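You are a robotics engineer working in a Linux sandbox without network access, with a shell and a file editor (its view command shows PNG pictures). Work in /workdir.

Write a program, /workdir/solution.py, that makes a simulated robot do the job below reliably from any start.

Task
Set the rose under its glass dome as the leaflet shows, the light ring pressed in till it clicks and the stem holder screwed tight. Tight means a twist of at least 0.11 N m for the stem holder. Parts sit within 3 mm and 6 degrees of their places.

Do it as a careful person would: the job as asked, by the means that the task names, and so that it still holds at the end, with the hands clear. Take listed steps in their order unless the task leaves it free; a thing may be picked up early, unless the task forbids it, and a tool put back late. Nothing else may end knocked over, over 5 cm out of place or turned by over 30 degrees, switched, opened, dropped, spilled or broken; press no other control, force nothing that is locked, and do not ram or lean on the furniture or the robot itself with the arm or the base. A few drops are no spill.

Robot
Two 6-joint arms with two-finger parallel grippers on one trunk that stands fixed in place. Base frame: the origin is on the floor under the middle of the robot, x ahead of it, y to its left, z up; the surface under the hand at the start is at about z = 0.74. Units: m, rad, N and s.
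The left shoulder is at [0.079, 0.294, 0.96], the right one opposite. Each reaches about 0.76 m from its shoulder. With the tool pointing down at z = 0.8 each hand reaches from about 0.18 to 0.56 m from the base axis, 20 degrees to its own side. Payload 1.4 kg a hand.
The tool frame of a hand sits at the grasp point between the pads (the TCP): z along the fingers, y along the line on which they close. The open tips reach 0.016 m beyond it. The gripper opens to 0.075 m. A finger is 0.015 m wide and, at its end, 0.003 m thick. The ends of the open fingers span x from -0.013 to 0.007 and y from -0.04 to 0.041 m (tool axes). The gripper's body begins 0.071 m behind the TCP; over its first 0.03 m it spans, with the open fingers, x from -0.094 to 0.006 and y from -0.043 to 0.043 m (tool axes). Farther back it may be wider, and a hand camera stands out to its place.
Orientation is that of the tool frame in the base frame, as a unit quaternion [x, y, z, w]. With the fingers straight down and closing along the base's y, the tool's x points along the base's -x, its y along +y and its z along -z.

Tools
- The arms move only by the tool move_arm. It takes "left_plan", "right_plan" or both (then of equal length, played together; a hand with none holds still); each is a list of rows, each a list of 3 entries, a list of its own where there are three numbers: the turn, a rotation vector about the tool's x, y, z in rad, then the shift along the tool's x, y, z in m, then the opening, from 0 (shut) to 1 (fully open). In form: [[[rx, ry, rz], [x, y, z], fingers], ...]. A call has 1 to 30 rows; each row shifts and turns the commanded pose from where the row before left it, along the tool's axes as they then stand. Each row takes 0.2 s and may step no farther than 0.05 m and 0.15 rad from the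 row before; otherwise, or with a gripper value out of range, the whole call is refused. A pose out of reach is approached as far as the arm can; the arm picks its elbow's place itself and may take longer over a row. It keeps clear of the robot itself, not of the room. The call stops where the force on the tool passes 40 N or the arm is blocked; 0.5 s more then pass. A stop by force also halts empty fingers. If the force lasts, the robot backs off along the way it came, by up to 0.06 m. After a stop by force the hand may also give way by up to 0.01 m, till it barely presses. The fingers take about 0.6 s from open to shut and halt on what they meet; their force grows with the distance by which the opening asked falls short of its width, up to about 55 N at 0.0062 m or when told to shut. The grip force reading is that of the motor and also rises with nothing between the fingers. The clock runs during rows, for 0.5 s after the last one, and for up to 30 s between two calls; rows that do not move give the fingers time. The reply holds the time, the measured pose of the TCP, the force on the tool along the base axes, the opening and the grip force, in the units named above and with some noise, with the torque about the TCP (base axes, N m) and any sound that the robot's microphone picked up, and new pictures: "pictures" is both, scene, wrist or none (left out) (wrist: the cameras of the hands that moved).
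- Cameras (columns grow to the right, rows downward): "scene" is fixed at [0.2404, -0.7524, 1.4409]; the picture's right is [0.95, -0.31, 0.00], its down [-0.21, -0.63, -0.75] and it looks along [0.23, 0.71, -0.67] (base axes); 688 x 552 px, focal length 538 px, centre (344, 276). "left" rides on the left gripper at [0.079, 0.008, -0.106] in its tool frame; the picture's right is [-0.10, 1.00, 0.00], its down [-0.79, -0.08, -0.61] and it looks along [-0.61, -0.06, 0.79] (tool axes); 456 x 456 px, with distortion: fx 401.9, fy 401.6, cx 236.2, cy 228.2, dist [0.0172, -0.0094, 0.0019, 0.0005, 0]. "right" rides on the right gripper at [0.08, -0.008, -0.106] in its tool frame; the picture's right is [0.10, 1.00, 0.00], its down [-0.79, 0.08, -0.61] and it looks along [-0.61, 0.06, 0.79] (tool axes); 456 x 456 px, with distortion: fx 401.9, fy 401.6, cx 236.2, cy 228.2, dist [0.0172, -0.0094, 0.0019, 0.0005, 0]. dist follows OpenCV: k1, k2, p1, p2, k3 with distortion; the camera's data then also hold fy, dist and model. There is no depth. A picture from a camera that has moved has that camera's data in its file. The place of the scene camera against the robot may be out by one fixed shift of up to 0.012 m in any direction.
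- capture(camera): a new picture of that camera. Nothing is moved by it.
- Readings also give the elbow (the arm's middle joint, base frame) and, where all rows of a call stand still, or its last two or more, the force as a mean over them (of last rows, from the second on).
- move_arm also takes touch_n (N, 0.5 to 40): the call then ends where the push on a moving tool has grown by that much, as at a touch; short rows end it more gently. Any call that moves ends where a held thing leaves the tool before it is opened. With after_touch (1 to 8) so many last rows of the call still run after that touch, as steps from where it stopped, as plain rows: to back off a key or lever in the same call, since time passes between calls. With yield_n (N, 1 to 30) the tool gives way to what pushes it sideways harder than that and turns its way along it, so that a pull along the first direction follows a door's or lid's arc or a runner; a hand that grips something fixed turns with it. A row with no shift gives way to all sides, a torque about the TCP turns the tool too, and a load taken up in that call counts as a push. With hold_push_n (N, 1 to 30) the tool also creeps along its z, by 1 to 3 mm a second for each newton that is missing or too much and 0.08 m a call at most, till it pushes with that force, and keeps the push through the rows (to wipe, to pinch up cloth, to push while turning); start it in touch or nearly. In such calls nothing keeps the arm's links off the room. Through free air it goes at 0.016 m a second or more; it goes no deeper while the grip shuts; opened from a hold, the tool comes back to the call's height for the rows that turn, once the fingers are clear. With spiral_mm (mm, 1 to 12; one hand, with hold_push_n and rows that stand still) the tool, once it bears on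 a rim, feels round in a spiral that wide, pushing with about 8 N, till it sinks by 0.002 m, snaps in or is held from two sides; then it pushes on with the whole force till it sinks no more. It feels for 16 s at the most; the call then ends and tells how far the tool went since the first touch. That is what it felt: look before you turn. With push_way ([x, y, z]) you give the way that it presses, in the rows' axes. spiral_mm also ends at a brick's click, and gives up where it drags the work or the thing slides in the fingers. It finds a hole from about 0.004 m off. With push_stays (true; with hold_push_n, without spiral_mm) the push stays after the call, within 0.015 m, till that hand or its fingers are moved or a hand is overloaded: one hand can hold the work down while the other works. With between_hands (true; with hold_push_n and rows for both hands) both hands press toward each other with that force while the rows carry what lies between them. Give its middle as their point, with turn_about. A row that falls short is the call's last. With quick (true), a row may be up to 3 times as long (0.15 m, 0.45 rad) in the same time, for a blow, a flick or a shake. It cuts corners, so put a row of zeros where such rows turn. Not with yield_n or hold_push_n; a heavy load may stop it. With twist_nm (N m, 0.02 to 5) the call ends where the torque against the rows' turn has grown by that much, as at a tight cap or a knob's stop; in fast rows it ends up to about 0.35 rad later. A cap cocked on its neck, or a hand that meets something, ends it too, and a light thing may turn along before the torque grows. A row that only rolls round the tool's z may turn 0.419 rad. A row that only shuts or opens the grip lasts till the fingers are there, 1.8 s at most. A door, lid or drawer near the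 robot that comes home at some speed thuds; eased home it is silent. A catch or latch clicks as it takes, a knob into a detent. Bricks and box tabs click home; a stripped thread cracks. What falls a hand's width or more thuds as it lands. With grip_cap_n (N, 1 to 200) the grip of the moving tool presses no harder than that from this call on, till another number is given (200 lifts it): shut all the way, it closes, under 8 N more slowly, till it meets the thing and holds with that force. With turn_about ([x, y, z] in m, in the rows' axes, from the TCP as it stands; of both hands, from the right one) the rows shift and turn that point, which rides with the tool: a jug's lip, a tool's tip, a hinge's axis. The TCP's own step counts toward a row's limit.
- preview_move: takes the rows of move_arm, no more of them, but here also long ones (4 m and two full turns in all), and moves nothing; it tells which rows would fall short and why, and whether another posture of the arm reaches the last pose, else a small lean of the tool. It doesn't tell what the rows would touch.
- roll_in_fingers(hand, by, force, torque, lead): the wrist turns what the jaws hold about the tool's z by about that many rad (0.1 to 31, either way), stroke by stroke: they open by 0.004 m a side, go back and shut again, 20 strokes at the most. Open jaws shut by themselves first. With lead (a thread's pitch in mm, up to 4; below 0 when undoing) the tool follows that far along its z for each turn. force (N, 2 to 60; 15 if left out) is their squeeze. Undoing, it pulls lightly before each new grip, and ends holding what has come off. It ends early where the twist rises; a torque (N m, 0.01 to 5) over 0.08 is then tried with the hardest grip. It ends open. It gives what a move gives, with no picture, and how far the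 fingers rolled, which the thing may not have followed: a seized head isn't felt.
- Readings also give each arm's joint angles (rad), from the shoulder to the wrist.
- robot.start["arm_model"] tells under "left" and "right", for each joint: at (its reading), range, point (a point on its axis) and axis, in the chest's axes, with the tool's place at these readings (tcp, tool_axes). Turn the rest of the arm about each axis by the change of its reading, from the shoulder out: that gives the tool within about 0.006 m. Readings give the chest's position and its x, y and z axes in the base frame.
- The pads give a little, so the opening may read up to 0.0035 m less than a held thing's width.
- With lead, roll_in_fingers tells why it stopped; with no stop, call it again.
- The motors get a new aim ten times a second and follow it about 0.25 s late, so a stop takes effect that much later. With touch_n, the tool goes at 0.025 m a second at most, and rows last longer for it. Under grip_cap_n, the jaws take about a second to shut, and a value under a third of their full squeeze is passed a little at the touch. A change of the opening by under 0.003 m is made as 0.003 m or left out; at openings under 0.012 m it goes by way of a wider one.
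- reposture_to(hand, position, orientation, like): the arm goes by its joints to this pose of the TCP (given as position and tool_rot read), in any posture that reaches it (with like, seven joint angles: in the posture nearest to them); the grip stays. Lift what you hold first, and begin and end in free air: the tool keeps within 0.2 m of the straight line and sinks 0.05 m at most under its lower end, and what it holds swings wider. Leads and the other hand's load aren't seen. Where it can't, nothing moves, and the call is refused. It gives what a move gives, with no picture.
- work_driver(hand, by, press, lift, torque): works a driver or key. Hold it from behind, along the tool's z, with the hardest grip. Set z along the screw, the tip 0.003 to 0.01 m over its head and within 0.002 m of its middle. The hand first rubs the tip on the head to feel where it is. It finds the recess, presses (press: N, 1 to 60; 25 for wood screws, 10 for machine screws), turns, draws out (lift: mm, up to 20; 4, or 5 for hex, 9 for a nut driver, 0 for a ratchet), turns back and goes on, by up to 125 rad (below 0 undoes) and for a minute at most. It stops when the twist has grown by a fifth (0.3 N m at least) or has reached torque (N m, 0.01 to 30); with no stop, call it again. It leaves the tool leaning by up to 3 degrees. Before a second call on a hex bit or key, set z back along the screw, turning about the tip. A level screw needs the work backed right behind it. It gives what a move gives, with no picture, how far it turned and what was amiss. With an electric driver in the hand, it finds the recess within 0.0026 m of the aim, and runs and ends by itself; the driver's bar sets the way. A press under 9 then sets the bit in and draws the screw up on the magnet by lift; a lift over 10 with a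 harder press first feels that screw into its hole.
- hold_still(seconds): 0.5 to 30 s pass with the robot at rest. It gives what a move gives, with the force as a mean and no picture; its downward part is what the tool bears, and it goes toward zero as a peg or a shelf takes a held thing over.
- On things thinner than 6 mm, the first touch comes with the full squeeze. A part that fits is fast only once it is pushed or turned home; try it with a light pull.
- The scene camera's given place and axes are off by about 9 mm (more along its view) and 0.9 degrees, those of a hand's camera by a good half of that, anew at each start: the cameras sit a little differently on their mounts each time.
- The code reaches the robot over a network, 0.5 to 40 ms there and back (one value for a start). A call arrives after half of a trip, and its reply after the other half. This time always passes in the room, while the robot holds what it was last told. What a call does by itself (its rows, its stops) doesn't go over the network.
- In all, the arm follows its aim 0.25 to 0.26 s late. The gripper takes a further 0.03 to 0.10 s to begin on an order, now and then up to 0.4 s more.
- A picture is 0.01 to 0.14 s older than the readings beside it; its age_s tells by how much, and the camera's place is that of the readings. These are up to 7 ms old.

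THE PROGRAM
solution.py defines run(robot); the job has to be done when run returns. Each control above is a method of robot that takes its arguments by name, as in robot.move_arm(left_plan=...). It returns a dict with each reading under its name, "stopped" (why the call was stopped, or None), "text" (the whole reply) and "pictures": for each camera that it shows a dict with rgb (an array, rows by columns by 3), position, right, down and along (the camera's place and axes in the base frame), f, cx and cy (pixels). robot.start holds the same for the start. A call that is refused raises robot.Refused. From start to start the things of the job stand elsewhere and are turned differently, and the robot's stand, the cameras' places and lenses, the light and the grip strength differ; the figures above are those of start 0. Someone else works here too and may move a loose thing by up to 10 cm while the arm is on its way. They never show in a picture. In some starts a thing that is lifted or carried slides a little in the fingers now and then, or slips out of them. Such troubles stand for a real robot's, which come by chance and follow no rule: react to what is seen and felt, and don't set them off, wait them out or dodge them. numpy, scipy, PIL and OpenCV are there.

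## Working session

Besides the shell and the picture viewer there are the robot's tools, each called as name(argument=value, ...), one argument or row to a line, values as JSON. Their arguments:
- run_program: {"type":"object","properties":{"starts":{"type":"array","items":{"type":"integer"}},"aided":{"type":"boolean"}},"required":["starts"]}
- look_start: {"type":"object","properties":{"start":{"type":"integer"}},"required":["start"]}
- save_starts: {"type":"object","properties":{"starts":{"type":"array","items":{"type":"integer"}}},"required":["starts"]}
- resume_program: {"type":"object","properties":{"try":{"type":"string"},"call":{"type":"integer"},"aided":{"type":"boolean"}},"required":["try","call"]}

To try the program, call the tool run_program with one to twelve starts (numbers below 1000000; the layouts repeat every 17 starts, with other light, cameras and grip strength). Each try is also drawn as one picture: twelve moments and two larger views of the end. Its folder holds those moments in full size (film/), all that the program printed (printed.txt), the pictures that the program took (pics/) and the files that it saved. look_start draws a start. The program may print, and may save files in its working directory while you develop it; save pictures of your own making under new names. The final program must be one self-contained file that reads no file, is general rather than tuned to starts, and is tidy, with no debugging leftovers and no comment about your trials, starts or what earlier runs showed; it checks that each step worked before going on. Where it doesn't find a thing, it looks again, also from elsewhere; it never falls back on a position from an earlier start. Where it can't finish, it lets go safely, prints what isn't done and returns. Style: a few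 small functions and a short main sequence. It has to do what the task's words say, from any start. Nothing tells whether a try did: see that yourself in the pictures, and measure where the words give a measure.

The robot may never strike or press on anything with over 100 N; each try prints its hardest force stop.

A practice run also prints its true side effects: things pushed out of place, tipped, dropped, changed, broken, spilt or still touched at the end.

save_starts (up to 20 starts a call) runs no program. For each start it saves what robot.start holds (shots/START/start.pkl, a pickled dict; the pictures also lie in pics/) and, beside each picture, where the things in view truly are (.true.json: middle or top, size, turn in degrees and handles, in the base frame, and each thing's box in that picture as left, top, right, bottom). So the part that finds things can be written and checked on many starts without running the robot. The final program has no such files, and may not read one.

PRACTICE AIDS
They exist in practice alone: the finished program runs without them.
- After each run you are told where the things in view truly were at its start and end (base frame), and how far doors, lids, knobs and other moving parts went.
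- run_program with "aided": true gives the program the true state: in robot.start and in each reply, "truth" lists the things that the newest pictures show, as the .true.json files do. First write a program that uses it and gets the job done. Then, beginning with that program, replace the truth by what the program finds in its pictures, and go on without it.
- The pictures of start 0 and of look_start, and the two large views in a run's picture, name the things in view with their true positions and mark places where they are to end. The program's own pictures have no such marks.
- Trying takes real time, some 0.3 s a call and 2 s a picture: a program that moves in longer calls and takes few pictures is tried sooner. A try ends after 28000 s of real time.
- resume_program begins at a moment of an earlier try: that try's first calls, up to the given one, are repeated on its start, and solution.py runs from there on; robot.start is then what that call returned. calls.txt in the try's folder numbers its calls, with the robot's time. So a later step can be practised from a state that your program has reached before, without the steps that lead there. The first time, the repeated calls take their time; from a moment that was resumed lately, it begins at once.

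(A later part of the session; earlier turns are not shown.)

```bash
cd /workdir && cat src/a_geom.py src/b_vision.py src/c_hand.py
```

```text
"""Assemble the rose keepsake as its leaflet shows.

The hands first map the table and calibrate themselves on the plinth. Each part is then found
by fitting its outline in the hand cameras, picked up, lined up while both cameras watch, seated
and checked. Poses are 4x4 matrices in the base frame, often stacked; lengths are in metres.
"""
from contextlib import suppress
from itertools import pairwise

import cv2
import numpy as np
from numpy import radians
from numpy.linalg import inv, norm
from scipy.spatial.distance import cdist
from scipy.spatial.transform import Rotation

TABLE = 0.74


class Trouble(Exception):
    """A step did not work out."""


# ---------------------------------------------------------------- geometry

def turn(i, j, angle):
    T = np.zeros(np.shape(angle) + (4, 4)) + np.eye(4)
    T[..., i, i] = T[..., j, j] = np.cos(angle)
    T[..., j, i], T[..., i, j] = np.sin(angle), -np.sin(angle)
    return T


def rx(angle):
    return turn(1, 2, angle)


def ry(angle):
    return turn(2, 0, angle)


def rz(angle):
    return turn(0, 1, angle)


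def at(x=0.0, y=0.0, z=0.0):
    T = np.zeros(np.broadcast(x, y, z).shape + (4, 4)) + np.eye(4)
    T[..., 0, 3], T[..., 1, 3], T[..., 2, 3] = x, y, z
    return T


def pose(rotation, position):
    T = at(*position)
    T[:3, :3] = rotation
    return T


def nudge(step):
    """The pose for a shift and a rotation vector."""
    return pose(cv2.Rodrigues(np.array(step[3:6], float))[0], step[:3])


def step_of(T):
    return np.r_[T[:3, 3], Rotation.from_matrix(T[:3, :3]).as_rotvec()]


def apply(T, points):
    moved = np.atleast_2d(points) @ T[..., :3, :3].swapaxes(-1, -2) + T[..., None, :3, 3]
    return moved[..., 0, :] if np.ndim(points) == 1 else moved


def heading(vector):
    return np.arctan2(vector[..., 1], vector[..., 0])


def lean(T):
    """Angle between the z axis of a pose and the vertical."""
    return np.arccos(np.clip(T[..., 2, 2], -1, 1))


def pointing(yaw, tilt):
    """A tool that points down, faces `yaw` and is tipped that way by `tilt`, camera underneath."""
    return rz(yaw) @ ry(np.pi - tilt)


def combinations(*axes):
    return [a.ravel() for a in np.meshgrid(*axes, indexing="ij")]


def around(step):
    """Angles all round, so many degrees apart."""
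    return radians(np.arange(0, 360, step))


def lathe(*profile, n=36):
    """Points of a round body, from (radius, height) pairs in mm."""
    a = np.arange(n) * 2 * np.pi / n
    return np.vstack([np.c_[r * np.cos(a), r * np.sin(a), np.full(n, z)] for r, z in profile]) / 1000


def block(xs, ys, zs):
    """Corners of a box, from its extents in mm."""
    return np.transpose(combinations(xs, ys, zs)) / 1000


# ---------------------------------------------------------------- arm kinematics

LOWEST = np.array([-2.5, -1.536, -1.05, -3.1, -1.536, -2.059])
HIGHEST = np.array([2.5, 2.059, 1.483, -0.035, 1.536, 2.059])
UPPER_ARM, FOREARM, WRIST = 0.264, (0.245, 0, 0.06), 0.074
FLANGE = at(-0.044, 0, -0.1663) @ ry(np.pi)


def shoulder(side):
    """Where an arm stands; side is 1 for the left arm, -1 for the right."""
    return np.array([0.06, 0.3 * side, 0.96])


def links(side, q):
    """Frames of the six joints and of the tool."""
    q = np.moveaxis(q, -1, 0)
    frames = [at(*shoulder(side)) @ rz(q[0])]
    for link in (at(0.02) @ ry(q[1]), at(z=UPPER_ARM) @ ry(q[2]), at(*FOREARM) @ ry(q[3]),
                 at(z=-WRIST) @ rx(q[4]), rz(q[5]), FLANGE):
        frames.append(frames[-1] @ link)
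    return np.array(frames)


def joints_for(side, T):
    """Joint angles that put the tool at T; with a stretched elbow where the arm is too short."""
    flange = T @ inv(FLANGE)
    centre = flange[..., :3, 3] - shoulder(side)
    R = rz(-heading(centre)) @ flange
    pitch = np.arctan2(R[..., 0, 2], R[..., 2, 2])
    out = norm(centre[..., :2], axis=-1) - 0.02 + WRIST * np.sin(pitch)
    up = centre[..., 2] + WRIST * np.cos(pitch)
    forearm = norm(FOREARM)
    bend = np.arccos(np.clip((out ** 2 + up ** 2 - UPPER_ARM ** 2 - forearm ** 2) / (2 * UPPER_ARM * forearm), -1, 1))
    upper = np.arctan2(out, up) - np.arctan2(forearm * np.sin(bend), UPPER_ARM + forearm * np.cos(bend))
    elbow = bend - np.arctan2(FOREARM[0], FOREARM[2])
    return np.stack([heading(centre), upper, elbow, pitch - upper - elbow,
                     -np.arcsin(np.clip(R[..., 1, 2], -1, 1)), np.arctan2(R[..., 1, 0], R[..., 1, 1])], -1)


def joint_room(q):
    """How far the joints are from their limits and from a stretched elbow."""
    return np.minimum(q - LOWEST, HIGHEST - q).min(-1)


def sag(side, q):
    """How far elbow and wrist bend under the weight of the hand."""
    frames = links(side, q)
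    weight = apply(frames[6], (-0.044, 0, -0.12))
    bent = np.zeros(np.shape(q))
    for joint, axis, softness in ((2, 1, 0.035), (3, 1, 0.13), (4, 0, 0.13)):
        way, lever = frames[joint][..., :2, axis], weight[..., :2] - frames[joint][..., :2, 3]
        bent[..., joint] = softness * (way[..., 1] * lever[..., 0] - way[..., 0] * lever[..., 1])
    return bent


# ---------------------------------------------------------------- pictures

def tint(rgb):
    """Log red/green and log green/blue relative to the table's wood, and log brightness."""
    level = np.log(rgb + 8)
    return level[..., 0] - level[..., 1] - 0.14, level[..., 1] - level[..., 2] - 0.28, level[..., 1]


def balanced(rgb):
    """The picture, smoothed and rid of the camera's colour cast where it shows enough of the table."""
    rgb = cv2.GaussianBlur(rgb.astype(np.float32), (0, 0), 0.7)
    a, b, l = tint(rgb[::4, ::4])
    wood = (np.abs(a) < 0.12) & (np.abs(b) < 0.12) & (l > 4.9)
    if wood.sum() > 500:
        rgb *= np.exp([-np.median(a[wood]), 0, np.median(b[wood])]).astype(np.float32)
    return rgb


# For each material: a score that is high on it, and the score at which it begins.
MATERIALS = {
    "brass": (lambda a, b, l: b + 2 * np.minimum(a, 0) - 2 * np.maximum(a - 0.35, 0), 0.36),
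    "green": (lambda a, b, l: 0.15 * np.minimum(b, 0.8) - a, 0.22),
    "red": (lambda a, b, l: a - 0.5 * b, 0.4),
    "marble": (lambda a, b, l: -b - np.maximum(4.4 - l, 0), 0.1),
    "black": (lambda a, b, l: 0.5 * (4.6 - l) - np.hypot(a + 0.14, b + 0.28), -0.08),
    "finger": (lambda a, b, l: 5 - l, 0.5),
    "hole": (lambda a, b, l: 5 - l, 0.7),
    "oak": (lambda a, b, l: 1.5 * a + 0.25 * (5.2 - l), 0.14),
    "glass": (lambda a, b, l: -l, None),
    "table": (lambda a, b, l: -np.maximum(np.hypot(a, b), 0.2 * (5.3 - l)), -0.08),
    "wood": (lambda a, b, l: -np.hypot(a - 0.05, 0.7 * (b - 0.11)), -0.17),
}


def sample(image, uv):
    flat = uv.reshape(-1, 2).astype(np.float32)
    rows = np.resize(flat, (len(flat) // 256 + 1, 256, 2))
    values = cv2.remap(image, rows, None, cv2.INTER_LINEAR, borderMode=cv2.BORDER_REPLICATE)
    return values.reshape(-1, *image.shape[2:])[:len(flat)].reshape(uv.shape[:-1] + image.shape[2:])


def fill(image, points, value):
    cv2.fillConvexPoly(image, cv2.convexHull(np.round(np.clip(points, -2e4, 2e4)).astype(np.int32)), value)


def disc(radius):
    return cv2.getStructuringElement(cv2.MORPH_ELLIPSE, (2 * radius + 1,) * 2)


class View:
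    """One picture of a hand camera, with the state of both arms when it was taken."""

    def __init__(self, hand, picture):
        self.hand, self.q, self.width = hand, hand.q, hand.width
        self.arms = [(arm, arm.q, arm.width) for arm in (hand, hand.other)]
        self.focal = np.array([picture["f"], picture.get("fy", picture["f"])])
        self.centre = np.array([picture["cx"], picture["cy"]]) - 0.5
        self.lens = np.array(picture.get("dist", np.zeros(5)), float)
        self.rgb, self.masks, self.solids = balanced(picture["rgb"]), {}, []
        self.place()

    def place(self):
        """Put the camera where the present calibration has it, and mask the robot."""
        self.pose = self.hand.camera(self.q)
        self.clear = np.ones(self.rgb.shape[:2], np.uint8)
        self.clear[int(self.project(apply(self.hand.frames(self.q)[6], (7e-3, 0, -0.062)))[1]):] = 0
        for arm, q, width in self.arms:
            pieces = [apply(arm.frames(q)[6], finger) for finger in both_fingers(FINGER, width)]
            if arm is not self.hand:
                pieces += [centre + radius * BALL for centre, radius in zip(*arm.balls(q, width)) if radius > 0.0095]
            for piece in pieces:
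                if ((piece - self.pose[:3, 3]) @ self.pose[:3, 2]).min() > 0.02:
                    fill(self.clear, self.project(piece), 0)
        self.clear = cv2.erode(self.clear, disc(2), borderValue=0)

    def pixels(self, points):
        """Pixels of points that are given in the camera's frame."""
        xy = points[..., :2] / np.maximum(points[..., 2:], 1e-3)
        x, y = xy[..., 0], xy[..., 1]
        r = np.minimum(x * x + y * y, 1.5)
        k1, k2, p1, p2 = self.lens[:4]
        skew = np.stack([2 * p1 * x * y + p2 * (r + 2 * x * x), p1 * (r + 2 * y * y) + 2 * p2 * x * y], -1)
        return (xy * (1 + k1 * r + k2 * r * r)[..., None] + skew) * self.focal + self.centre

    def project(self, points):
        return self.pixels((points - self.pose[:3, 3]) @ self.pose[:3, :3])

    def sees(self, uv):
        return sample(self.clear, uv) > 0

    def on_level(self, uv, z):
        """The point at height z that is seen at a pixel."""
        ray = self.pose[:3, :3] @ np.r_[(uv - self.centre) / self.focal, 1]
        return self.pose[:3, 3] + ray * (z - self.pose[2, 3]) / min(ray[2], -0.02)

    def shows(self, material):
        if material not in self.masks:
            score, threshold = MATERIALS[material]
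            if material == "hole":
                ground = tint(cv2.medianBlur(np.clip(self.rgb, 0, 255).astype(np.uint8), 21).astype(np.float32))
                threshold = np.where(MATERIALS["oak"][0](*ground) > 0.03, score(*ground) + 0.5, np.inf)
            self.masks[material] = (score(*tint(self.rgb)) > threshold).astype(np.uint8)
        return self.masks[material]


# ---------------------------------------------------------------- fitting shapes to pictures

def outline(view, C, corners, gap):
    """Points along the outline of a convex piece at pose C in the camera, with their normals."""
    uv = view.pixels(apply(C, corners))
    first = cv2.convexHull(uv.astype(np.float32), returnPoints=False).ravel()
    second = np.roll(first, -1)
    edge = uv[second] - uv[first]
    length = norm(edge, axis=1) + 1e-9
    run = np.r_[0, np.cumsum(length)]
    along = np.arange(gap / 2, run[-1], max(gap, run[-1] / 200))
    k = np.searchsorted(run, along) - 1
    share = ((along - run[k]) / length[k])[:, None]
    points = corners[first[k]] * (1 - share) + corners[second[k]] * share
    return points, np.c_[edge[k, 1], -edge[k, 0]] / length[k, None]


def find_edges(view, uv, normal, material, reach):
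    """Offsets along the normals at which the material ends, and which of them are sound."""
    score, threshold = MATERIALS[material]
    t = np.arange(-reach - 3, reach + 3.1, 0.5)
    profile = score(*tint(sample(view.rgb, uv[:, None] + normal[:, None] * t[:, None])))
    if threshold is not None:
        profile = np.clip(profile, threshold - 0.4, threshold + 0.4)
    fall = (profile[:, :-6] - profile[:, 6:]) * np.exp(-0.35 * (t[3:-3] / reach) ** 2)
    rough = t[6:-6][fall[:, 3:-3].argmax(1)]
    across = uv[:, None] + normal[:, None] * (rough[:, None] + np.arange(-3, 3.1, 0.5))[..., None]
    colours = sample(view.rgb, across)
    inner, outer = colours[:, :2].mean(1), colours[:, -2:].mean(1)
    jump = (inner - outer)[:, None]
    cover = np.clip(((colours - outer[:, None]) * jump).sum(-1) / ((jump ** 2).sum(-1) + 1), 0, 1)
    within, beyond = score(*tint(inner)), score(*tint(outer))
    sound = view.sees(across).all(1) & (within - beyond > 0.08)
    if material in ("black", "oak", "hole"):
        sound &= within > threshold - 0.25
    elif material != "glass":
        sound &= (within > threshold) & (beyond < threshold)
    if material == "marble":
        sound &= (tint(outer)[1] < 0.2) & (tint(outer)[2] > 4.4)
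    return rough + cover.sum(1) / 2 - 3.25, sound


def find_lines(view, uv, normal, width, reach):
    """Offsets along the normals of a dark line on a pale ground, and which of them are sound."""
    def green(offsets):
        return sample(view.rgb, uv[:, None] + normal[:, None] * offsets[..., None])[..., 1] + 8

    t = np.tile(np.arange(-reach, reach + 0.1, 0.5), (len(uv), 1))
    side = width[:, None] + 1.5
    depth = np.minimum(green(t + side), green(t - side)) * 3 / (green(t) + green(t + side / 4) + green(t - side / 4))
    rough = t[0][depth.argmax(1)]
    across = rough[:, None] + np.linspace(-1, 1, 25) * (side + 0.5)
    level = green(across)
    dip = np.clip(1 - level / np.linspace(level[:, 0], level[:, -1], 25).T, 0, 1)
    dip = np.clip(dip / (dip.max(1, keepdims=True) + 1e-6) - 0.3, 0, 0.4) + 1e-9
    yellow = tint(sample(view.rgb, uv[:, None] + normal[:, None] * across[..., None]))[1].max(1)
    sound = (depth.max(1) > 1.2) & (level[:, [0, -1]].min(1) > 83) & (yellow < 0.2)
    return (dip * across).sum(1) / dip.sum(1), sound & view.sees(uv + normal * rough[:, None])


def outside(uv, hulls):
    """Which pixels lie clear of some convex polygons."""
    clear = np.ones(len(uv), bool)
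    for hull in hulls:
        near = ((uv > hull.min((0, 1)) - 2) & (uv < hull.max((0, 1)) + 2)).all(1) & clear
        clear[near] = [cv2.pointPolygonTest(hull, p, True) < -1.5 for p in uv[near].tolist()]
    return clear


def match_shape(view, T, shape, reach, behind=()):
    """A shape's visible outline points, their normals, where the picture has them, which of them
    are sound, and how many points the whole outline has.

    A shape is a list of convex pieces, each with its material. `behind` lists solids that may hide it.
    """
    C = inv(view.pose) @ T
    shape = shape if C[2, 3] > 0.05 else []
    hulls = [(kind, corners, cv2.convexHull(view.pixels(apply(C, corners)).astype(np.float32)))
             for kind, corners in shape]
    covers = [cv2.convexHull(view.project(solid).astype(np.float32)) for solid in behind]
    found, total = [(np.zeros((0, 3)), np.zeros((0, 2)), np.zeros((0, 2)), np.zeros(0, bool))], 1
    for material, corners in shape:
        points, normal = outline(view, C, corners, 2.5)
        uv = view.pixels(apply(C, points))
        kin = ("red", "green") if material in ("red", "green") else (material,)
        bare = outside(uv, [hull for kind, other, hull in hulls if kind in kin and other is not corners])
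        total += bare.sum()
        bare &= view.sees(uv)
        bare[bare] = outside(uv[bare], covers)
        points, normal, uv = points[bare], normal[bare], uv[bare]
        if not len(uv):
            continue
        if material == "groove":
            width = np.abs(((view.pixels(apply(C, points * (1.06, 1.06, 1))) - uv) * normal).sum(1))
            offset, sound = find_lines(view, uv, normal, width, reach)
        else:
            offset, sound = find_edges(view, uv, normal, material, reach + 3 * (material == "red"))
        found.append((points, normal * (0.35 if material == "red" else 1), uv + normal * offset[:, None], sound))
    return [np.concatenate(column) for column in zip(*found)] + [total]


class Fit:
    """The pose at which a shape best matches some views.

    `spread` is how far the true pose may be from the guess, in mm and degrees along the guess's axes;
    `give` is a strain that the shape may be under, to either side.
    `whole` is the part of the outline that is in sight, `share` the part of that which the pictures
    confirm, `count` the number of such points. `free` is the pose with little regard to the guess.
    """

    def __init__(self, views, shape, guess, spread, reaches=(10, 6, 4, 3), behind=(), give=0):
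        def strained(x):
            return guess @ nudge(x) @ (np.eye(4) + x[6] * give)

        prior = np.diag(np.r_[np.array(spread[:3]) / 1000, radians(spread[3:]), 1] ** -2.0)
        x = np.zeros(7)
        for reach in reaches:
            matches = [match_shape(view, strained(x), shape, reach, behind) for view in views]
            for _ in range(3):
                poses = np.array([strained(x + step) for step in 1e-5 * np.eye(8, 7, -1)])
                misses = np.concatenate([((view.project(apply(poses, points[ok])) - target[ok]) * normal[ok]).sum(-1)
                                         for view, (points, normal, target, ok, _) in zip(views, matches)], -1)
                miss, slope = misses[0], (misses[1:] - misses[0]).T / 1e-5
                weight = 0.5 / (1 + (miss / max(0.7, reach / 3)) ** 2)
                information, pull = slope.T @ (slope * weight[:, None]), slope.T @ (weight * miss)
                self.free = guess @ nudge(x - np.linalg.solve(information + prior / 9, pull + prior @ x / 9))
                x = x - np.linalg.solve(information + prior, pull + prior @ x)
            if not len(miss):
                break
        visible = sum(len(match[0]) for match in matches)
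        self.pose, self.information, self.count = guess @ nudge(x), information[:6, :6], int((np.abs(miss) < 1.5).sum())
        self.share, self.whole = self.count / max(1, visible), visible / sum(match[4] for match in matches)
        self.drawn = strained(x)


# ---------------------------------------------------------------- hands

STROKE = 0.075
CAMERA = {"left": nudge([0.0794, 0.0078, -0.1071, -0.4968, -0.5476, 1.6017]),
          "right": nudge([0.0798, -0.0078, -0.1061, -0.5338, -0.4839, 1.4167])}
FINGERTIP = np.array([[7, 0, 16], [7, 2.7, 16], [-3.9, 0, 16], [-16.4, 0, 2.1], [-30.3, 0, -19.3],
                      [7, 7.4, -10.1], [7, 0, -30]]) / 1000
FINGER = np.vstack([FINGERTIP, np.array([[-70, 0, -66], [7, 0, -66], [7, 20, -42], [7, 25, -66]]) / 1000])
BALL = lathe((0, -1), (0.71, -0.71), (1, 0), (0.71, 0.71), (0, 1), n=8) * 1000

# Balls (x, y, z, radius) that cover a finger, the rest of the hand and the forearm.
FINGER_BALLS = np.array([[4, 1.5, 13, 3], [-2, 1.5, 12, 3], [3, 3, 0, 4], [-13, 3, 0, 4], [2, 4, -15, 5],
                         [-26, 4, -18, 5], [-1, 8, -35, 9], [-44, 6, -37, 7], [-2, 16, -55, 9],
                         [-65, 8, -52, 9]]) / 1000
HAND_BALLS = np.array([[x, y, -82, 18] for x in (-80, -44, -8) for y in (-29, 0, 29)]
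                      + [[-44, 0, z, 33] for z in (-115, -150, -180)]
                      + [[20, 0, -120, 10], [50, 0, -120, 10], [87, -6, -116, 19], [87, 6, -116, 19]]) / 1000
FOREARM_BALLS = np.array([[x, 0, 60 * min(1, x / 80), 40] for x in (0, 60, 120, 180, 245)]) / 1000


def both_fingers(points, width):
    left = points + np.eye(points.shape[1])[1] * width / 2
    return left, left * (1, -1, 1, 1)[:points.shape[1]]


class Hand:
    """One arm. `trim` holds its joint offsets, the shift of its base and that of its camera."""

    def __init__(self, robot, name):
        self.robot, self.name, self.side = robot, name, 1 if name == "left" else -1
        self.trim, self.opening, self.other, self.load, self.finger_sights = np.zeros(15), 1.0, None, None, []
        self.heard = []
        self.note(robot.start)
        self.aim = self.first = self.q

    def note(self, reply):
        self.reply = reply
        rotation = Rotation.from_quat(reply[self.name + "_tool_rot"]).as_matrix()
        self.q = joints_for(self.side, pose(rotation, reply[self.name + "_position"]))
        self.width = reply[self.name + "_gripper_width"]
        self.force = np.array(reply[self.name + "_contact_force"])
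        self.heard += [reply["heard"]] if reply.get("heard") else []

    def frames(self, q, trim=None):
        """Where the joints and the tool truly are at the readings q."""
        trim = self.trim if trim is None else trim
        return at(*trim[6:9]) @ links(self.side, q + trim[:6] + sag(self.side, q))

    def camera(self, q, trim=None):
        trim = self.trim if trim is None else trim
        return self.frames(q, trim)[6] @ CAMERA[self.name] @ nudge(trim[9:])

    @property
    def pose(self):
        return self.frames(self.q)[6]

    def solve(self, T):
        """The readings at which the tool truly is at T, and how much room the joints then have."""
        true = joints_for(self.side, at(*-self.trim[6:9]) @ T)
        q = true - self.trim[:6]
        q = q - sag(self.side, q)
        return q, np.minimum(joint_room(true), joint_room(q))

    def balls(self, q, width):
        """Centres and radii of balls that cover the arm; the four at the fingertips come first."""
        hand = np.vstack([np.stack(both_fingers(FINGER_BALLS, width), 1).reshape(-1, 4), HAND_BALLS])
        frames = self.frames(q)
        centres = np.concatenate([apply(frames[6], hand[:, :3]), apply(frames[2], FOREARM_BALLS[:, :3])], -2)
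        return centres, np.r_[hand[:, 3], FOREARM_BALLS[:, 3]]

    def rows_to(self, q, pace):
        """Rows that take the aim straight through joint space to q."""
        count = int(np.ceil(max(np.abs(q - self.aim).sum() / 0.14, 1)))
        while True:
            poses = links(self.side, np.linspace(self.aim, q, count + 1))[6]
            steps = inv(poses[:-1]) @ poses[1:]
            if norm(steps[:, :3, 3], axis=1).max() <= pace:
                self.aim = q
                return [[step[3:].tolist(), step[:3].tolist(), self.opening] for step in map(step_of, steps)]
            count += 1

    def play(self, rows, rest=2, **options):
        rows = rows + [[[0, 0, 0], [0, 0, 0], self.opening]] * rest
        for first in range(0, len(rows), 30):
            self.note(self.robot.move_arm(**{self.name + "_plan": rows[first:first + 30]}, **options))
            self.other.note(self.reply)
            if self.reply["stopped"] or "out of reach" in self.reply["text"]:
                self.aim = self.q.copy()
                raise Trouble(self.reply["stopped"] or f"out of the {self.name} arm's reach")

    def follow(self, path, pace=0.035, rest=2):
        """Run through a list of joint readings."""
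        self.play([row for q in path for row in self.rows_to(q, pace)], rest)

    def line(self, start, end):
        """Joint readings along the straight way between two poses."""
        step = step_of(inv(start) @ end)
        count = int(max(norm(step[:3]) / 0.015, norm(step[3:]) / 0.1)) + 1
        path, room = self.solve(np.array([start @ nudge(step * (k + 1) / count) for k in range(count)]))
        if room.min() < 0:
            raise Trouble(f"out of the {self.name} arm's reach")
        return path

    def settle(self, T, within=0.001):
        """Work off what friction in the joints leaves of the way to T."""
        goal = self.line(T, T)[0]
        for k in range(12):
            miss = T[:3, 3] - self.pose[:3, 3]
            if k < 4 and norm(step_of(inv(self.pose) @ T)[3:]) > 0.012:
                self.follow([self.aim + 0.8 * (goal - self.q)], rest=0)
            elif norm(miss) > within:
                self.shift(0.6 * miss)

    def slide(self, T, pace=0.02, within=0.001):
        """Go straight to T."""
        self.follow(self.line(self.pose, T), pace)
        self.settle(T, within)

    def advance(self, start, end, **options):
        """Move the aim by the short way from one pose to another."""
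        here, there = self.solve(np.array([start, end]))[0]
        self.play(self.rows_to(self.aim + there - here, 0.02), 0, **options)

    def shift(self, way):
        self.advance(self.pose, at(*way) @ self.pose)

    def lower(self, T, push=7.0, guided=0.0):
        """Go down to T in small steps until the tool is there, pushes with so many newtons or bends the wrist.

        The readings steer it, but for the last stretch, on which a seat guides it. Gives the height that is left.
        """
        start, forces = self.pose, [self.force[2]] * 2
        for _ in range(90):
            aside, height = (T - self.pose)[:2, 3], (self.pose - T)[2, 3]
            bent = norm(step_of(self.pose @ inv(start))[3:5])
            felt = np.array(forces[-2:]) - np.median(forces[:6])
            if height < 0.0005 or felt.min() > push or felt[1] > 2 * push or bent > 0.022:
                break
            steered = height > guided
            step = np.clip(min(abs(height - guided), height) / 4, 0.001, 0.003 if steered else 0.002)
            if steered and norm(aside) > 0.0009 + (height - guided) / 5:
                step = 0.0003
            self.shift(np.r_[0.45 * steered * aside, -step])
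            forces.append(self.force[2])
            trace(self, T, step)
        return height

    def open(self, width):
        self.opening = float(np.clip(width / STROKE, 0, 1))
        self.play([], 4)

    def shut(self, force):
        self.opening = 0.0
        self.play([], 8, grip_cap_n=force)

    def look(self):
        return View(self, self.robot.capture(camera=self.name)["pictures"][self.name])

    def look_from(self, q):
        self.follow([q])
        return self.look()
```

```bash
cd /workdir && cat src/d_shapes.py src/e_calib.py src/f_map.py
```

```text
# ---------------------------------------------------------------- the things on the table

def leaf(x_side, y_side):
    base, tip = np.array([9.4, 4.1, 1.6]), np.array([35.7, 15.9, 6.2])
    widths = ((0, 0.3), (0.15, 0.75), (0.38, 1), (0.6, 0.85), (0.8, 0.48), (1, 0))
    return np.array([base + (tip - base) * along + np.multiply(edge, wide) for along, wide in widths
                     for edge in ((-4.2, 9.4, 1.8), (4.2, -9.4, 1.8))]) * (x_side, y_side, 1) / 1000


def plate_outline(foot):
    return np.vstack([block((-20, 20), (-1.5, 1.5), (foot, 22)), block((-16, 16), (-1.5, 1.5), (27,))])


class Place:
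    """A spot on the table where a thing may be, how sure that is, and the sightings of it."""

    def __init__(self, spot, rest, belief=0.0):
        self.spot, self.rest, self.belief, self.sightings = level(spot), rest, belief, []


class Thing:
    """Something that is recognised by its shape; the first piece's material is what it is sought by.

    `rests` are the ways in which it can lie on the table, each a pose and the turn about the
    vertical, in degrees, after which it looks the same again. `stand` is what it stands in there.
    A thing that is held or built in has a `carrier` and a pose `offset` from it.
    """

    def __init__(self, name, shape, *rests, stand=()):
        self.name, self.shape, self.rests, self.stand = name, shape, rests, list(stand)
        self.places, self.carrier, self.offset, self.last_seen = [], None, None, at(0.45, 0, TABLE)
        self.corners = np.vstack([corners for _, corners in shape])
        self.radius = max(norm(corners[:, :2], axis=1).max() for _, corners in self.lying(rests[0]))

    @property
    def place(self):
        return max(self.places, key=lambda place: place.belief, default=None)

    @property
    def known(self):
        return bool(self.carrier or self.places and self.place.belief > 40)

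    @property
    def pose(self):
        return self.carrier.pose @ self.offset if self.carrier else self.place.spot @ self.place.rest[0]

    def lying(self, rest):
        """The shape as it rests on the table."""
        return [(material, apply(rest[0], corners)) for material, corners in self.shape] + self.stand

    def solids(self):
        return [apply(self.pose, corners) for _, corners in self.shape]

    def stand_solids(self):
        return [apply(self.place.spot, corners) for _, corners in self.stand if self.places]


def level(T):
    """The pose on the table's top that lies under T and faces the same way."""
    return at(T[0, 3], T[1, 3], TABLE) @ rz(heading(T[:3, 0]))


def make_things():
    upright = np.eye(4)
    cap = [(47.85 * np.cos(a), 99.6 + 41.6 * np.sin(a)) for a in np.linspace(0, 1.4, 7)]
    bloom = (8.7, 47), (16, 51), (19.9, 57), (21.3, 64), (19.4, 72), (16.6, 79), (9.7, 84)
    things = [
        Thing("plinth", [("marble", lathe((68, 4), (68, 26), (66.8, 27.3), n=72)),
                         ("groove", lathe((46.65, 26.8), n=72)),
                         ("brass", block((-23.3, 23.3), (-60.4, -51.7), (27.3, 35.7))),
                         ("brass", lathe((2.6, 30), (2.6, 52.5), (1.6, 53.5), n=16))], (upright, 360)),
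        Thing("dome", [("brass", lathe((10.6, 151.9), (10.6, 162.4), (6.9, 165))),
                       ("brass", lathe((10.5, 137.4), (10.5, 141.4))), ("brass", lathe((4.6, 141), (4.6, 152), n=16)),
                       ("glass", lathe((47.85, 0), *cap, n=48))], (upright, 0)),
        Thing("ring", [("black", lathe((29.1, 0), (29.1, 11.8), n=48))], (upright, 0)),
        Thing("moss", [("green", lathe((18.9, 0), (18.9, 20.1), (15.2, 24)))], (upright, 0)),
        Thing("sprig", [("green", lathe((10.5, 0), (10.5, 14.8)))]
              + [("green", leaf(x, y)) for x in (1, -1) for y in (1, -1)], (upright, 180)),
        Thing("rose", [("red", lathe(*bloom, n=24)), ("green", lathe((1, 0), (2.5, 3), (3, 36), n=16)),
                       ("green", lathe((3, 36), (7, 44), (10, 49), n=16))],
              (at(z=0.021) @ ry(np.pi / 2) @ at(z=-0.065), 360)),
        Thing("holder", [("brass", lathe((12.9, 0), (12.9, 10.7))), ("brass", lathe((6.8, 10.7), (6.8, 33.9)))],
              (at(z=0.0118) @ ry(radians(104.5)) @ at(z=-0.014), 360), (upright, 0)),
        Thing("plate", [("brass", plate_outline(8))], (at(z=0.012), 180),
              stand=[("oak", block((-35, 35), (-25, 25), (0, 20)))]),
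        Thing("rose block", [("hole", lathe((4, 30), n=12)), ("oak", block((-30, 30), (-30, 30), (0, 30)))],
              (upright, 90))]
    return {thing.name: thing for thing in things}


def blobs(view, shape):
    """Places on the table at which a patch of a shape's colour has about the right size."""
    material = shape[0][0]
    corners = np.vstack([corners for kind, corners in shape if kind == material])
    mask = cv2.morphologyEx(view.shows(material), cv2.MORPH_CLOSE, disc(2)) * view.clear
    _, _, stats, centres = cv2.connectedComponentsWithStats(mask)
    for area, uv in zip(stats[1:, 4], centres[1:]):
        point = view.on_level(uv, TABLE + corners[:, 2].mean())
        if area > 10 and norm(point - view.pose[:3, 3]) < 0.6 and norm(point[:2]) < 0.9:
            outlines = view.project(apply(at(*point[:2], TABLE) @ rz(around(45)[:4]), corners)).astype(np.float32)
            areas = [cv2.contourArea(cv2.convexHull(points)) for points in outlines]
            if 0.2 * min(areas) < area < 1.7 * max(areas):
                yield point[:2]


def rough_spot(view, shape, point, radius, period):
    """The spot near a point at which the inside of a shape best falls on its colours."""
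    shifts = np.linspace(-0.25, 0.25, 5) * radius
    x, y, yaw = combinations(shifts, shifts, radians(np.arange(0, max(period, 1), 10)))
    spots = at(point[0] + x, point[1] + y, TABLE) @ rz(yaw)
    score = -np.hypot(x, y)
    for material, corners in shape:
        if material not in ("groove", "glass"):
            inner = corners[::len(corners) // 20 + 1] * 0.8 + corners.mean(0) * 0.2
            uv = view.project(apply(spots, inner))
            score = score + np.where(view.sees(uv), sample(view.shows(material), uv), 0.4).mean(1)
    return spots[score.argmax()]


def track(view, thing, others, slack=2.0):
    """Weigh a thing's possible places by a view; the fit of the likeliest, if the view confirms it.

    slack is how far off the camera may be, in mm.
    """
    def fit_at(spot, rest):
        near = norm(spot[:2, 3] - view.pose[:2, 3])
        hiding = [solid for other in others if other.name != "dome" for solid in other.solids()
                  if norm(solid[:, :2].mean(0) - view.pose[:2, 3]) < near or other.carrier is thing]
        spread = (10 + slack, 10 + slack, slack, slack / 4, slack / 4, 12 if rest[1] else 0.01)
        return Fit([view], thing.lying(rest), spot, spread, (14, 10, 6, 4, 3), hiding)

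    def confirms(fit):
        return fit.share > 0.55 and fit.count > 20 and fit.whole > 0.3

    fits = {place: fit_at(place.spot, place.rest) for place in thing.places}
    for rest in thing.rests:
        shape = thing.lying(rest)
        for point in blobs(view, shape):
            taken = [(other.pose, other.radius * 0.8) for other in others]
            taken += [(fit.pose, thing.radius) for fit in fits.values() if confirms(fit) and fit.share > 0.9]
            if all(norm(T[:2, 3] - point) > radius for T, radius in taken):
                fit = fit_at(rough_spot(view, shape, point, thing.radius, rest[1]), rest)
                if confirms(fit):
                    same = [place for place in fits if place.rest is rest and alike(place, fit.pose, slack)]
                    if not same or fit.count > fits[same[0]].count:
                        fits[same[0] if same else Place(fit.pose, rest)] = fit
    for place, fit in fits.items():
        rivals = [rival for rival in fits.values() if norm(rival.pose[:2, 3] - fit.pose[:2, 3]) < thing.radius]
        if confirms(fit) and all(fit.count * fit.share > 0.97 * rival.count * rival.share for rival in rivals):
            place.belief = min(place.belief + fit.count * fit.share ** 3, 300)
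            place.sightings.append(Sighting(view, fit, thing.radius))
            place.spot = level(fit.pose)
        elif fit.whole > 0.6:
            place.belief *= 0.25 if fit.share < 0.4 else 0.7
    ranked = sorted((place for place in fits if place.belief > 3), key=lambda place: -place.belief)
    thing.places = [place for k, place in enumerate(ranked)
                    if not any(better.rest is place.rest and alike(better, place.spot, 0) for better in ranked[:k])]
    if thing.known:
        thing.last_seen = thing.pose
    return fits[thing.place] if thing.places and confirms(fits[thing.place]) else None


def alike(place, spot, slack):
    """Whether a spot is the same as a place, but for the error of the camera."""
    period = radians(place.rest[1] or 1)
    turned = (heading(spot[:3, 0]) - heading(place.spot[:3, 0]) + period / 2) % period - period / 2
    return norm(spot[:2, 3] - place.spot[:2, 3]) < 0.014 + slack * 0.002 and abs(turned) < 0.3


# ---------------------------------------------------------------- calibration

TRIM_SPREAD = np.r_[radians([1, 1, 1, 4, 3, 3]), 0.02, 0.02, 0.015, 0.004, 0.004, 0.005, radians([0.3] * 3)]


class Sighting:
    """A fitted pose in a camera's frame, with weights for how far it can be trusted."""

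    def __init__(self, view, fit, radius):
        self.hand, self.q, self.seen = view.hand, view.q, inv(view.pose) @ fit.free
        ray = np.r_[inv(self.seen)[:3, 3], 0, 0, 0]
        floor = np.diag([0.0006] * 3 + [0.004] * 3) ** 2 + np.outer(ray, ray) * (norm(ray) / radius / 1500) ** 2
        self.weight = np.linalg.cholesky(inv(inv(fit.information + np.eye(6)) + floor)).T


def sight_fingers(view):
    """Note where the camera has the two fingertips."""
    view.clear[:] = 1
    shape = [("finger", tip) for tip in both_fingers(FINGERTIP, view.width)]
    fit = Fit([view], shape, view.hand.frames(view.q)[6], (5, 5, 5, 0.2, 0.2, 0.2), (30, 22, 14, 8, 5, 3, 3))
    if fit.count > 50:
        view.hand.finger_sights.append(Sighting(view, fit, 0.05))
    view.place()


def weighted_misses(errors, sightings, periods=None):
    """Shift and turn of each of some poses, weighted as its sighting says."""
    if periods is not None:
        errors = errors @ rz(-np.round(heading(errors[:, :3, 0]) / periods) * periods)
    steps = np.c_[errors[:, :3, 3], Rotation.from_matrix(errors[:, :3, :3]).as_rotvec()]
    return np.einsum("nij,nj->ni", [sighting.weight for sighting in sightings], steps).ravel()


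def calibrate(hands, places):
    """Find the trims of the hands, and the places, that best explain all sightings."""
    def misses(x):
        spots, out, priors = x[15 * len(hands):].reshape(-1, 3), [], []
        spots = at(spots[:, 0], spots[:, 1], TABLE) @ rz(spots[:, 2])
        for hand, trim in zip(hands, x[:15 * len(hands)].reshape(-1, 15)):
            pairs = [(k, s) for k, place in enumerate(places) for s in place.sightings if s.hand is hand]
            if pairs:
                index, sightings = map(list, zip(*pairs))
                seen = hand.camera(np.array([s.q for s in sightings]), trim) @ [s.seen for s in sightings]
                periods = radians([places[k].rest[1] or 1e-3 for k in index])
                out.append(weighted_misses(inv(seen) @ spots[index], sightings, periods))
            if hand.finger_sights:
                seen = CAMERA[hand.name] @ nudge(trim[9:]) @ [s.seen for s in hand.finger_sights]
                out.append(weighted_misses(inv(seen), hand.finger_sights))
            drift = hand.frames(hand.first, trim)[6] - links(hand.side, hand.first)[6]
            priors += [trim / TRIM_SPREAD, drift[:3, 3] / 0.006]
        priors = np.concatenate(priors + [(x - start)[15 * len(hands):]])
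        return np.concatenate(out + [priors]), len(priors)

    x = start = np.concatenate([hand.trim for hand in hands]
                               + [(*place.spot[:2, 3], heading(place.spot[:3, 0])) for place in places])
    for tolerance in (30, 6, 2.5):
        miss, firm = misses(x)
        slope = np.array([(misses(x + 1e-6 * e)[0] - miss) / 1e-6 for e in np.eye(len(x))]).T
        step = np.zeros(len(x))
        for _ in range(6):
            weight = 1 / (1 + ((miss + slope @ step) / tolerance) ** 2)
            weight[-firm:] = 1
            step = -np.linalg.solve(slope.T @ (slope * weight[:, None]), slope.T @ (weight * miss))
        x = x + step
    for hand, trim in zip(hands, x[:15 * len(hands)].reshape(-1, 15)):
        hand.trim = trim
    for place, (px, py, yaw) in zip(places, x[15 * len(hands):].reshape(-1, 3)):
        place.spot = at(px, py, TABLE) @ rz(yaw)


# ---------------------------------------------------------------- obstacles

CELL, CORNER, CELLS = 0.003, np.array([0.0, -0.75]), (330, 500)
GROUND = np.stack(np.meshgrid(*[CORNER[k] + CELL * np.arange(CELLS[k]) for k in (0, 1)], indexing="ij"), -1)


def cells_of(points):
    """Column and row in the maps."""
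    return ((points[..., :2] - CORNER) / CELL)[..., ::-1]


def read(image, points):
    column, row = np.moveaxis(np.round(cells_of(points)).astype(int), -1, 0)
    return image[..., np.clip(row, 0, CELLS[0] - 1), np.clip(column, 0, CELLS[1] - 1)]


def table_top(views):
    """Which cells lie on the table."""
    votes = np.zeros(CELLS)
    for view in views:
        uv = view.project(np.dstack([GROUND, np.full(CELLS, TABLE)]))
        votes += sample(view.shows("table") * view.clear, uv)
    bare = cv2.morphologyEx((votes > 0).astype(np.uint8), cv2.MORPH_OPEN, disc(4))
    _, labels, stats, _ = cv2.connectedComponentsWithStats(bare)
    top = np.zeros(CELLS, np.uint8)
    fill(top, np.argwhere(labels == 1 + stats[1:, 4].argmax())[:, ::-1], 1)
    return top


def backwards(top):
    """The way from the table's front edge to its back."""
    front = GROUND[top > 0][norm(GROUND[top > 0], axis=1).argmin()]
    return front / norm(front)


def clutter_heights(views, solids, top):
    """How high strange things stand on the table at the most, by carving away all that shows wood."""
    region = np.zeros(CELLS, np.uint8)
    fill(region, cells_of(np.vstack([GROUND[top > 0], GROUND[top > 0] + 0.3 * backwards(top)])), 1)
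    ballots = []
    for view in views:
        known = np.zeros_like(view.clear)
        for solid in solids + view.solids:
            if ((solid - view.pose[:3, 3]) @ view.pose[:3, 2]).min() > 0.02:
                fill(known, view.project(solid), 1)
        ballots.append(np.where(view.shows("wood"), -2.5, np.where(cv2.dilate(known, disc(5)), -0.01, 1)) * view.clear)
    heights, solid = np.zeros(CELLS, np.float32), cv2.erode(region, disc(3)) > 0
    levels = (0.006, 0.02, 0.035, 0.05, 0.07, 0.09, 0.12, 0.15, 0.19, 0.23, 0.28)
    for height, above in zip(levels, levels[1:]):
        points = np.c_[GROUND[solid], np.full(solid.sum(), TABLE + height)]
        solid[solid] = sum(sample(ballot, view.project(points)) for view, ballot in zip(views, ballots)) >= 0
        solid = cv2.morphologyEx(solid.astype(np.uint8), cv2.MORPH_OPEN, disc(2)) > 0
        heights[cv2.dilate(solid.astype(np.uint8), disc(1)) > 0] = TABLE + above
    return heights


class Obstacles:
    """A map of heights that tells how far points are from what stands on the table."""
    RINGS = (0, 1, 2, 3, 5, 7, 10, 14, 20, 28)

    def __init__(self, clutter, solids):
        heights = clutter.copy()
        heights[(GROUND[..., 0] < 0.163) & (np.abs(GROUND[..., 1]) < 0.43)] = 0.865
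        heights[norm(np.abs(GROUND) - shoulder(1)[:2], axis=-1) < 0.068] = 1.0
        for solid in solids:
            footprint = np.zeros(CELLS, np.uint8)
            fill(footprint, cells_of(solid), 1)
            heights = np.maximum(heights, footprint * np.float32(solid[:, 2].max()))
        layers = [heights]
        for grown in np.diff(self.RINGS):
            layers.append(cv2.dilate(layers[-1], disc(grown)))
        self.layers = np.array(layers)

    def distance(self, points):
        across = np.convolve(self.RINGS, (0.5, 0.5))[:-1] * CELL
        above = np.maximum(points[..., 2] - read(self.layers, points), 0)
        return np.minimum(np.hypot(across.reshape((-1,) + (1,) * (points.ndim - 1)), above).min(0), 0.09)
```

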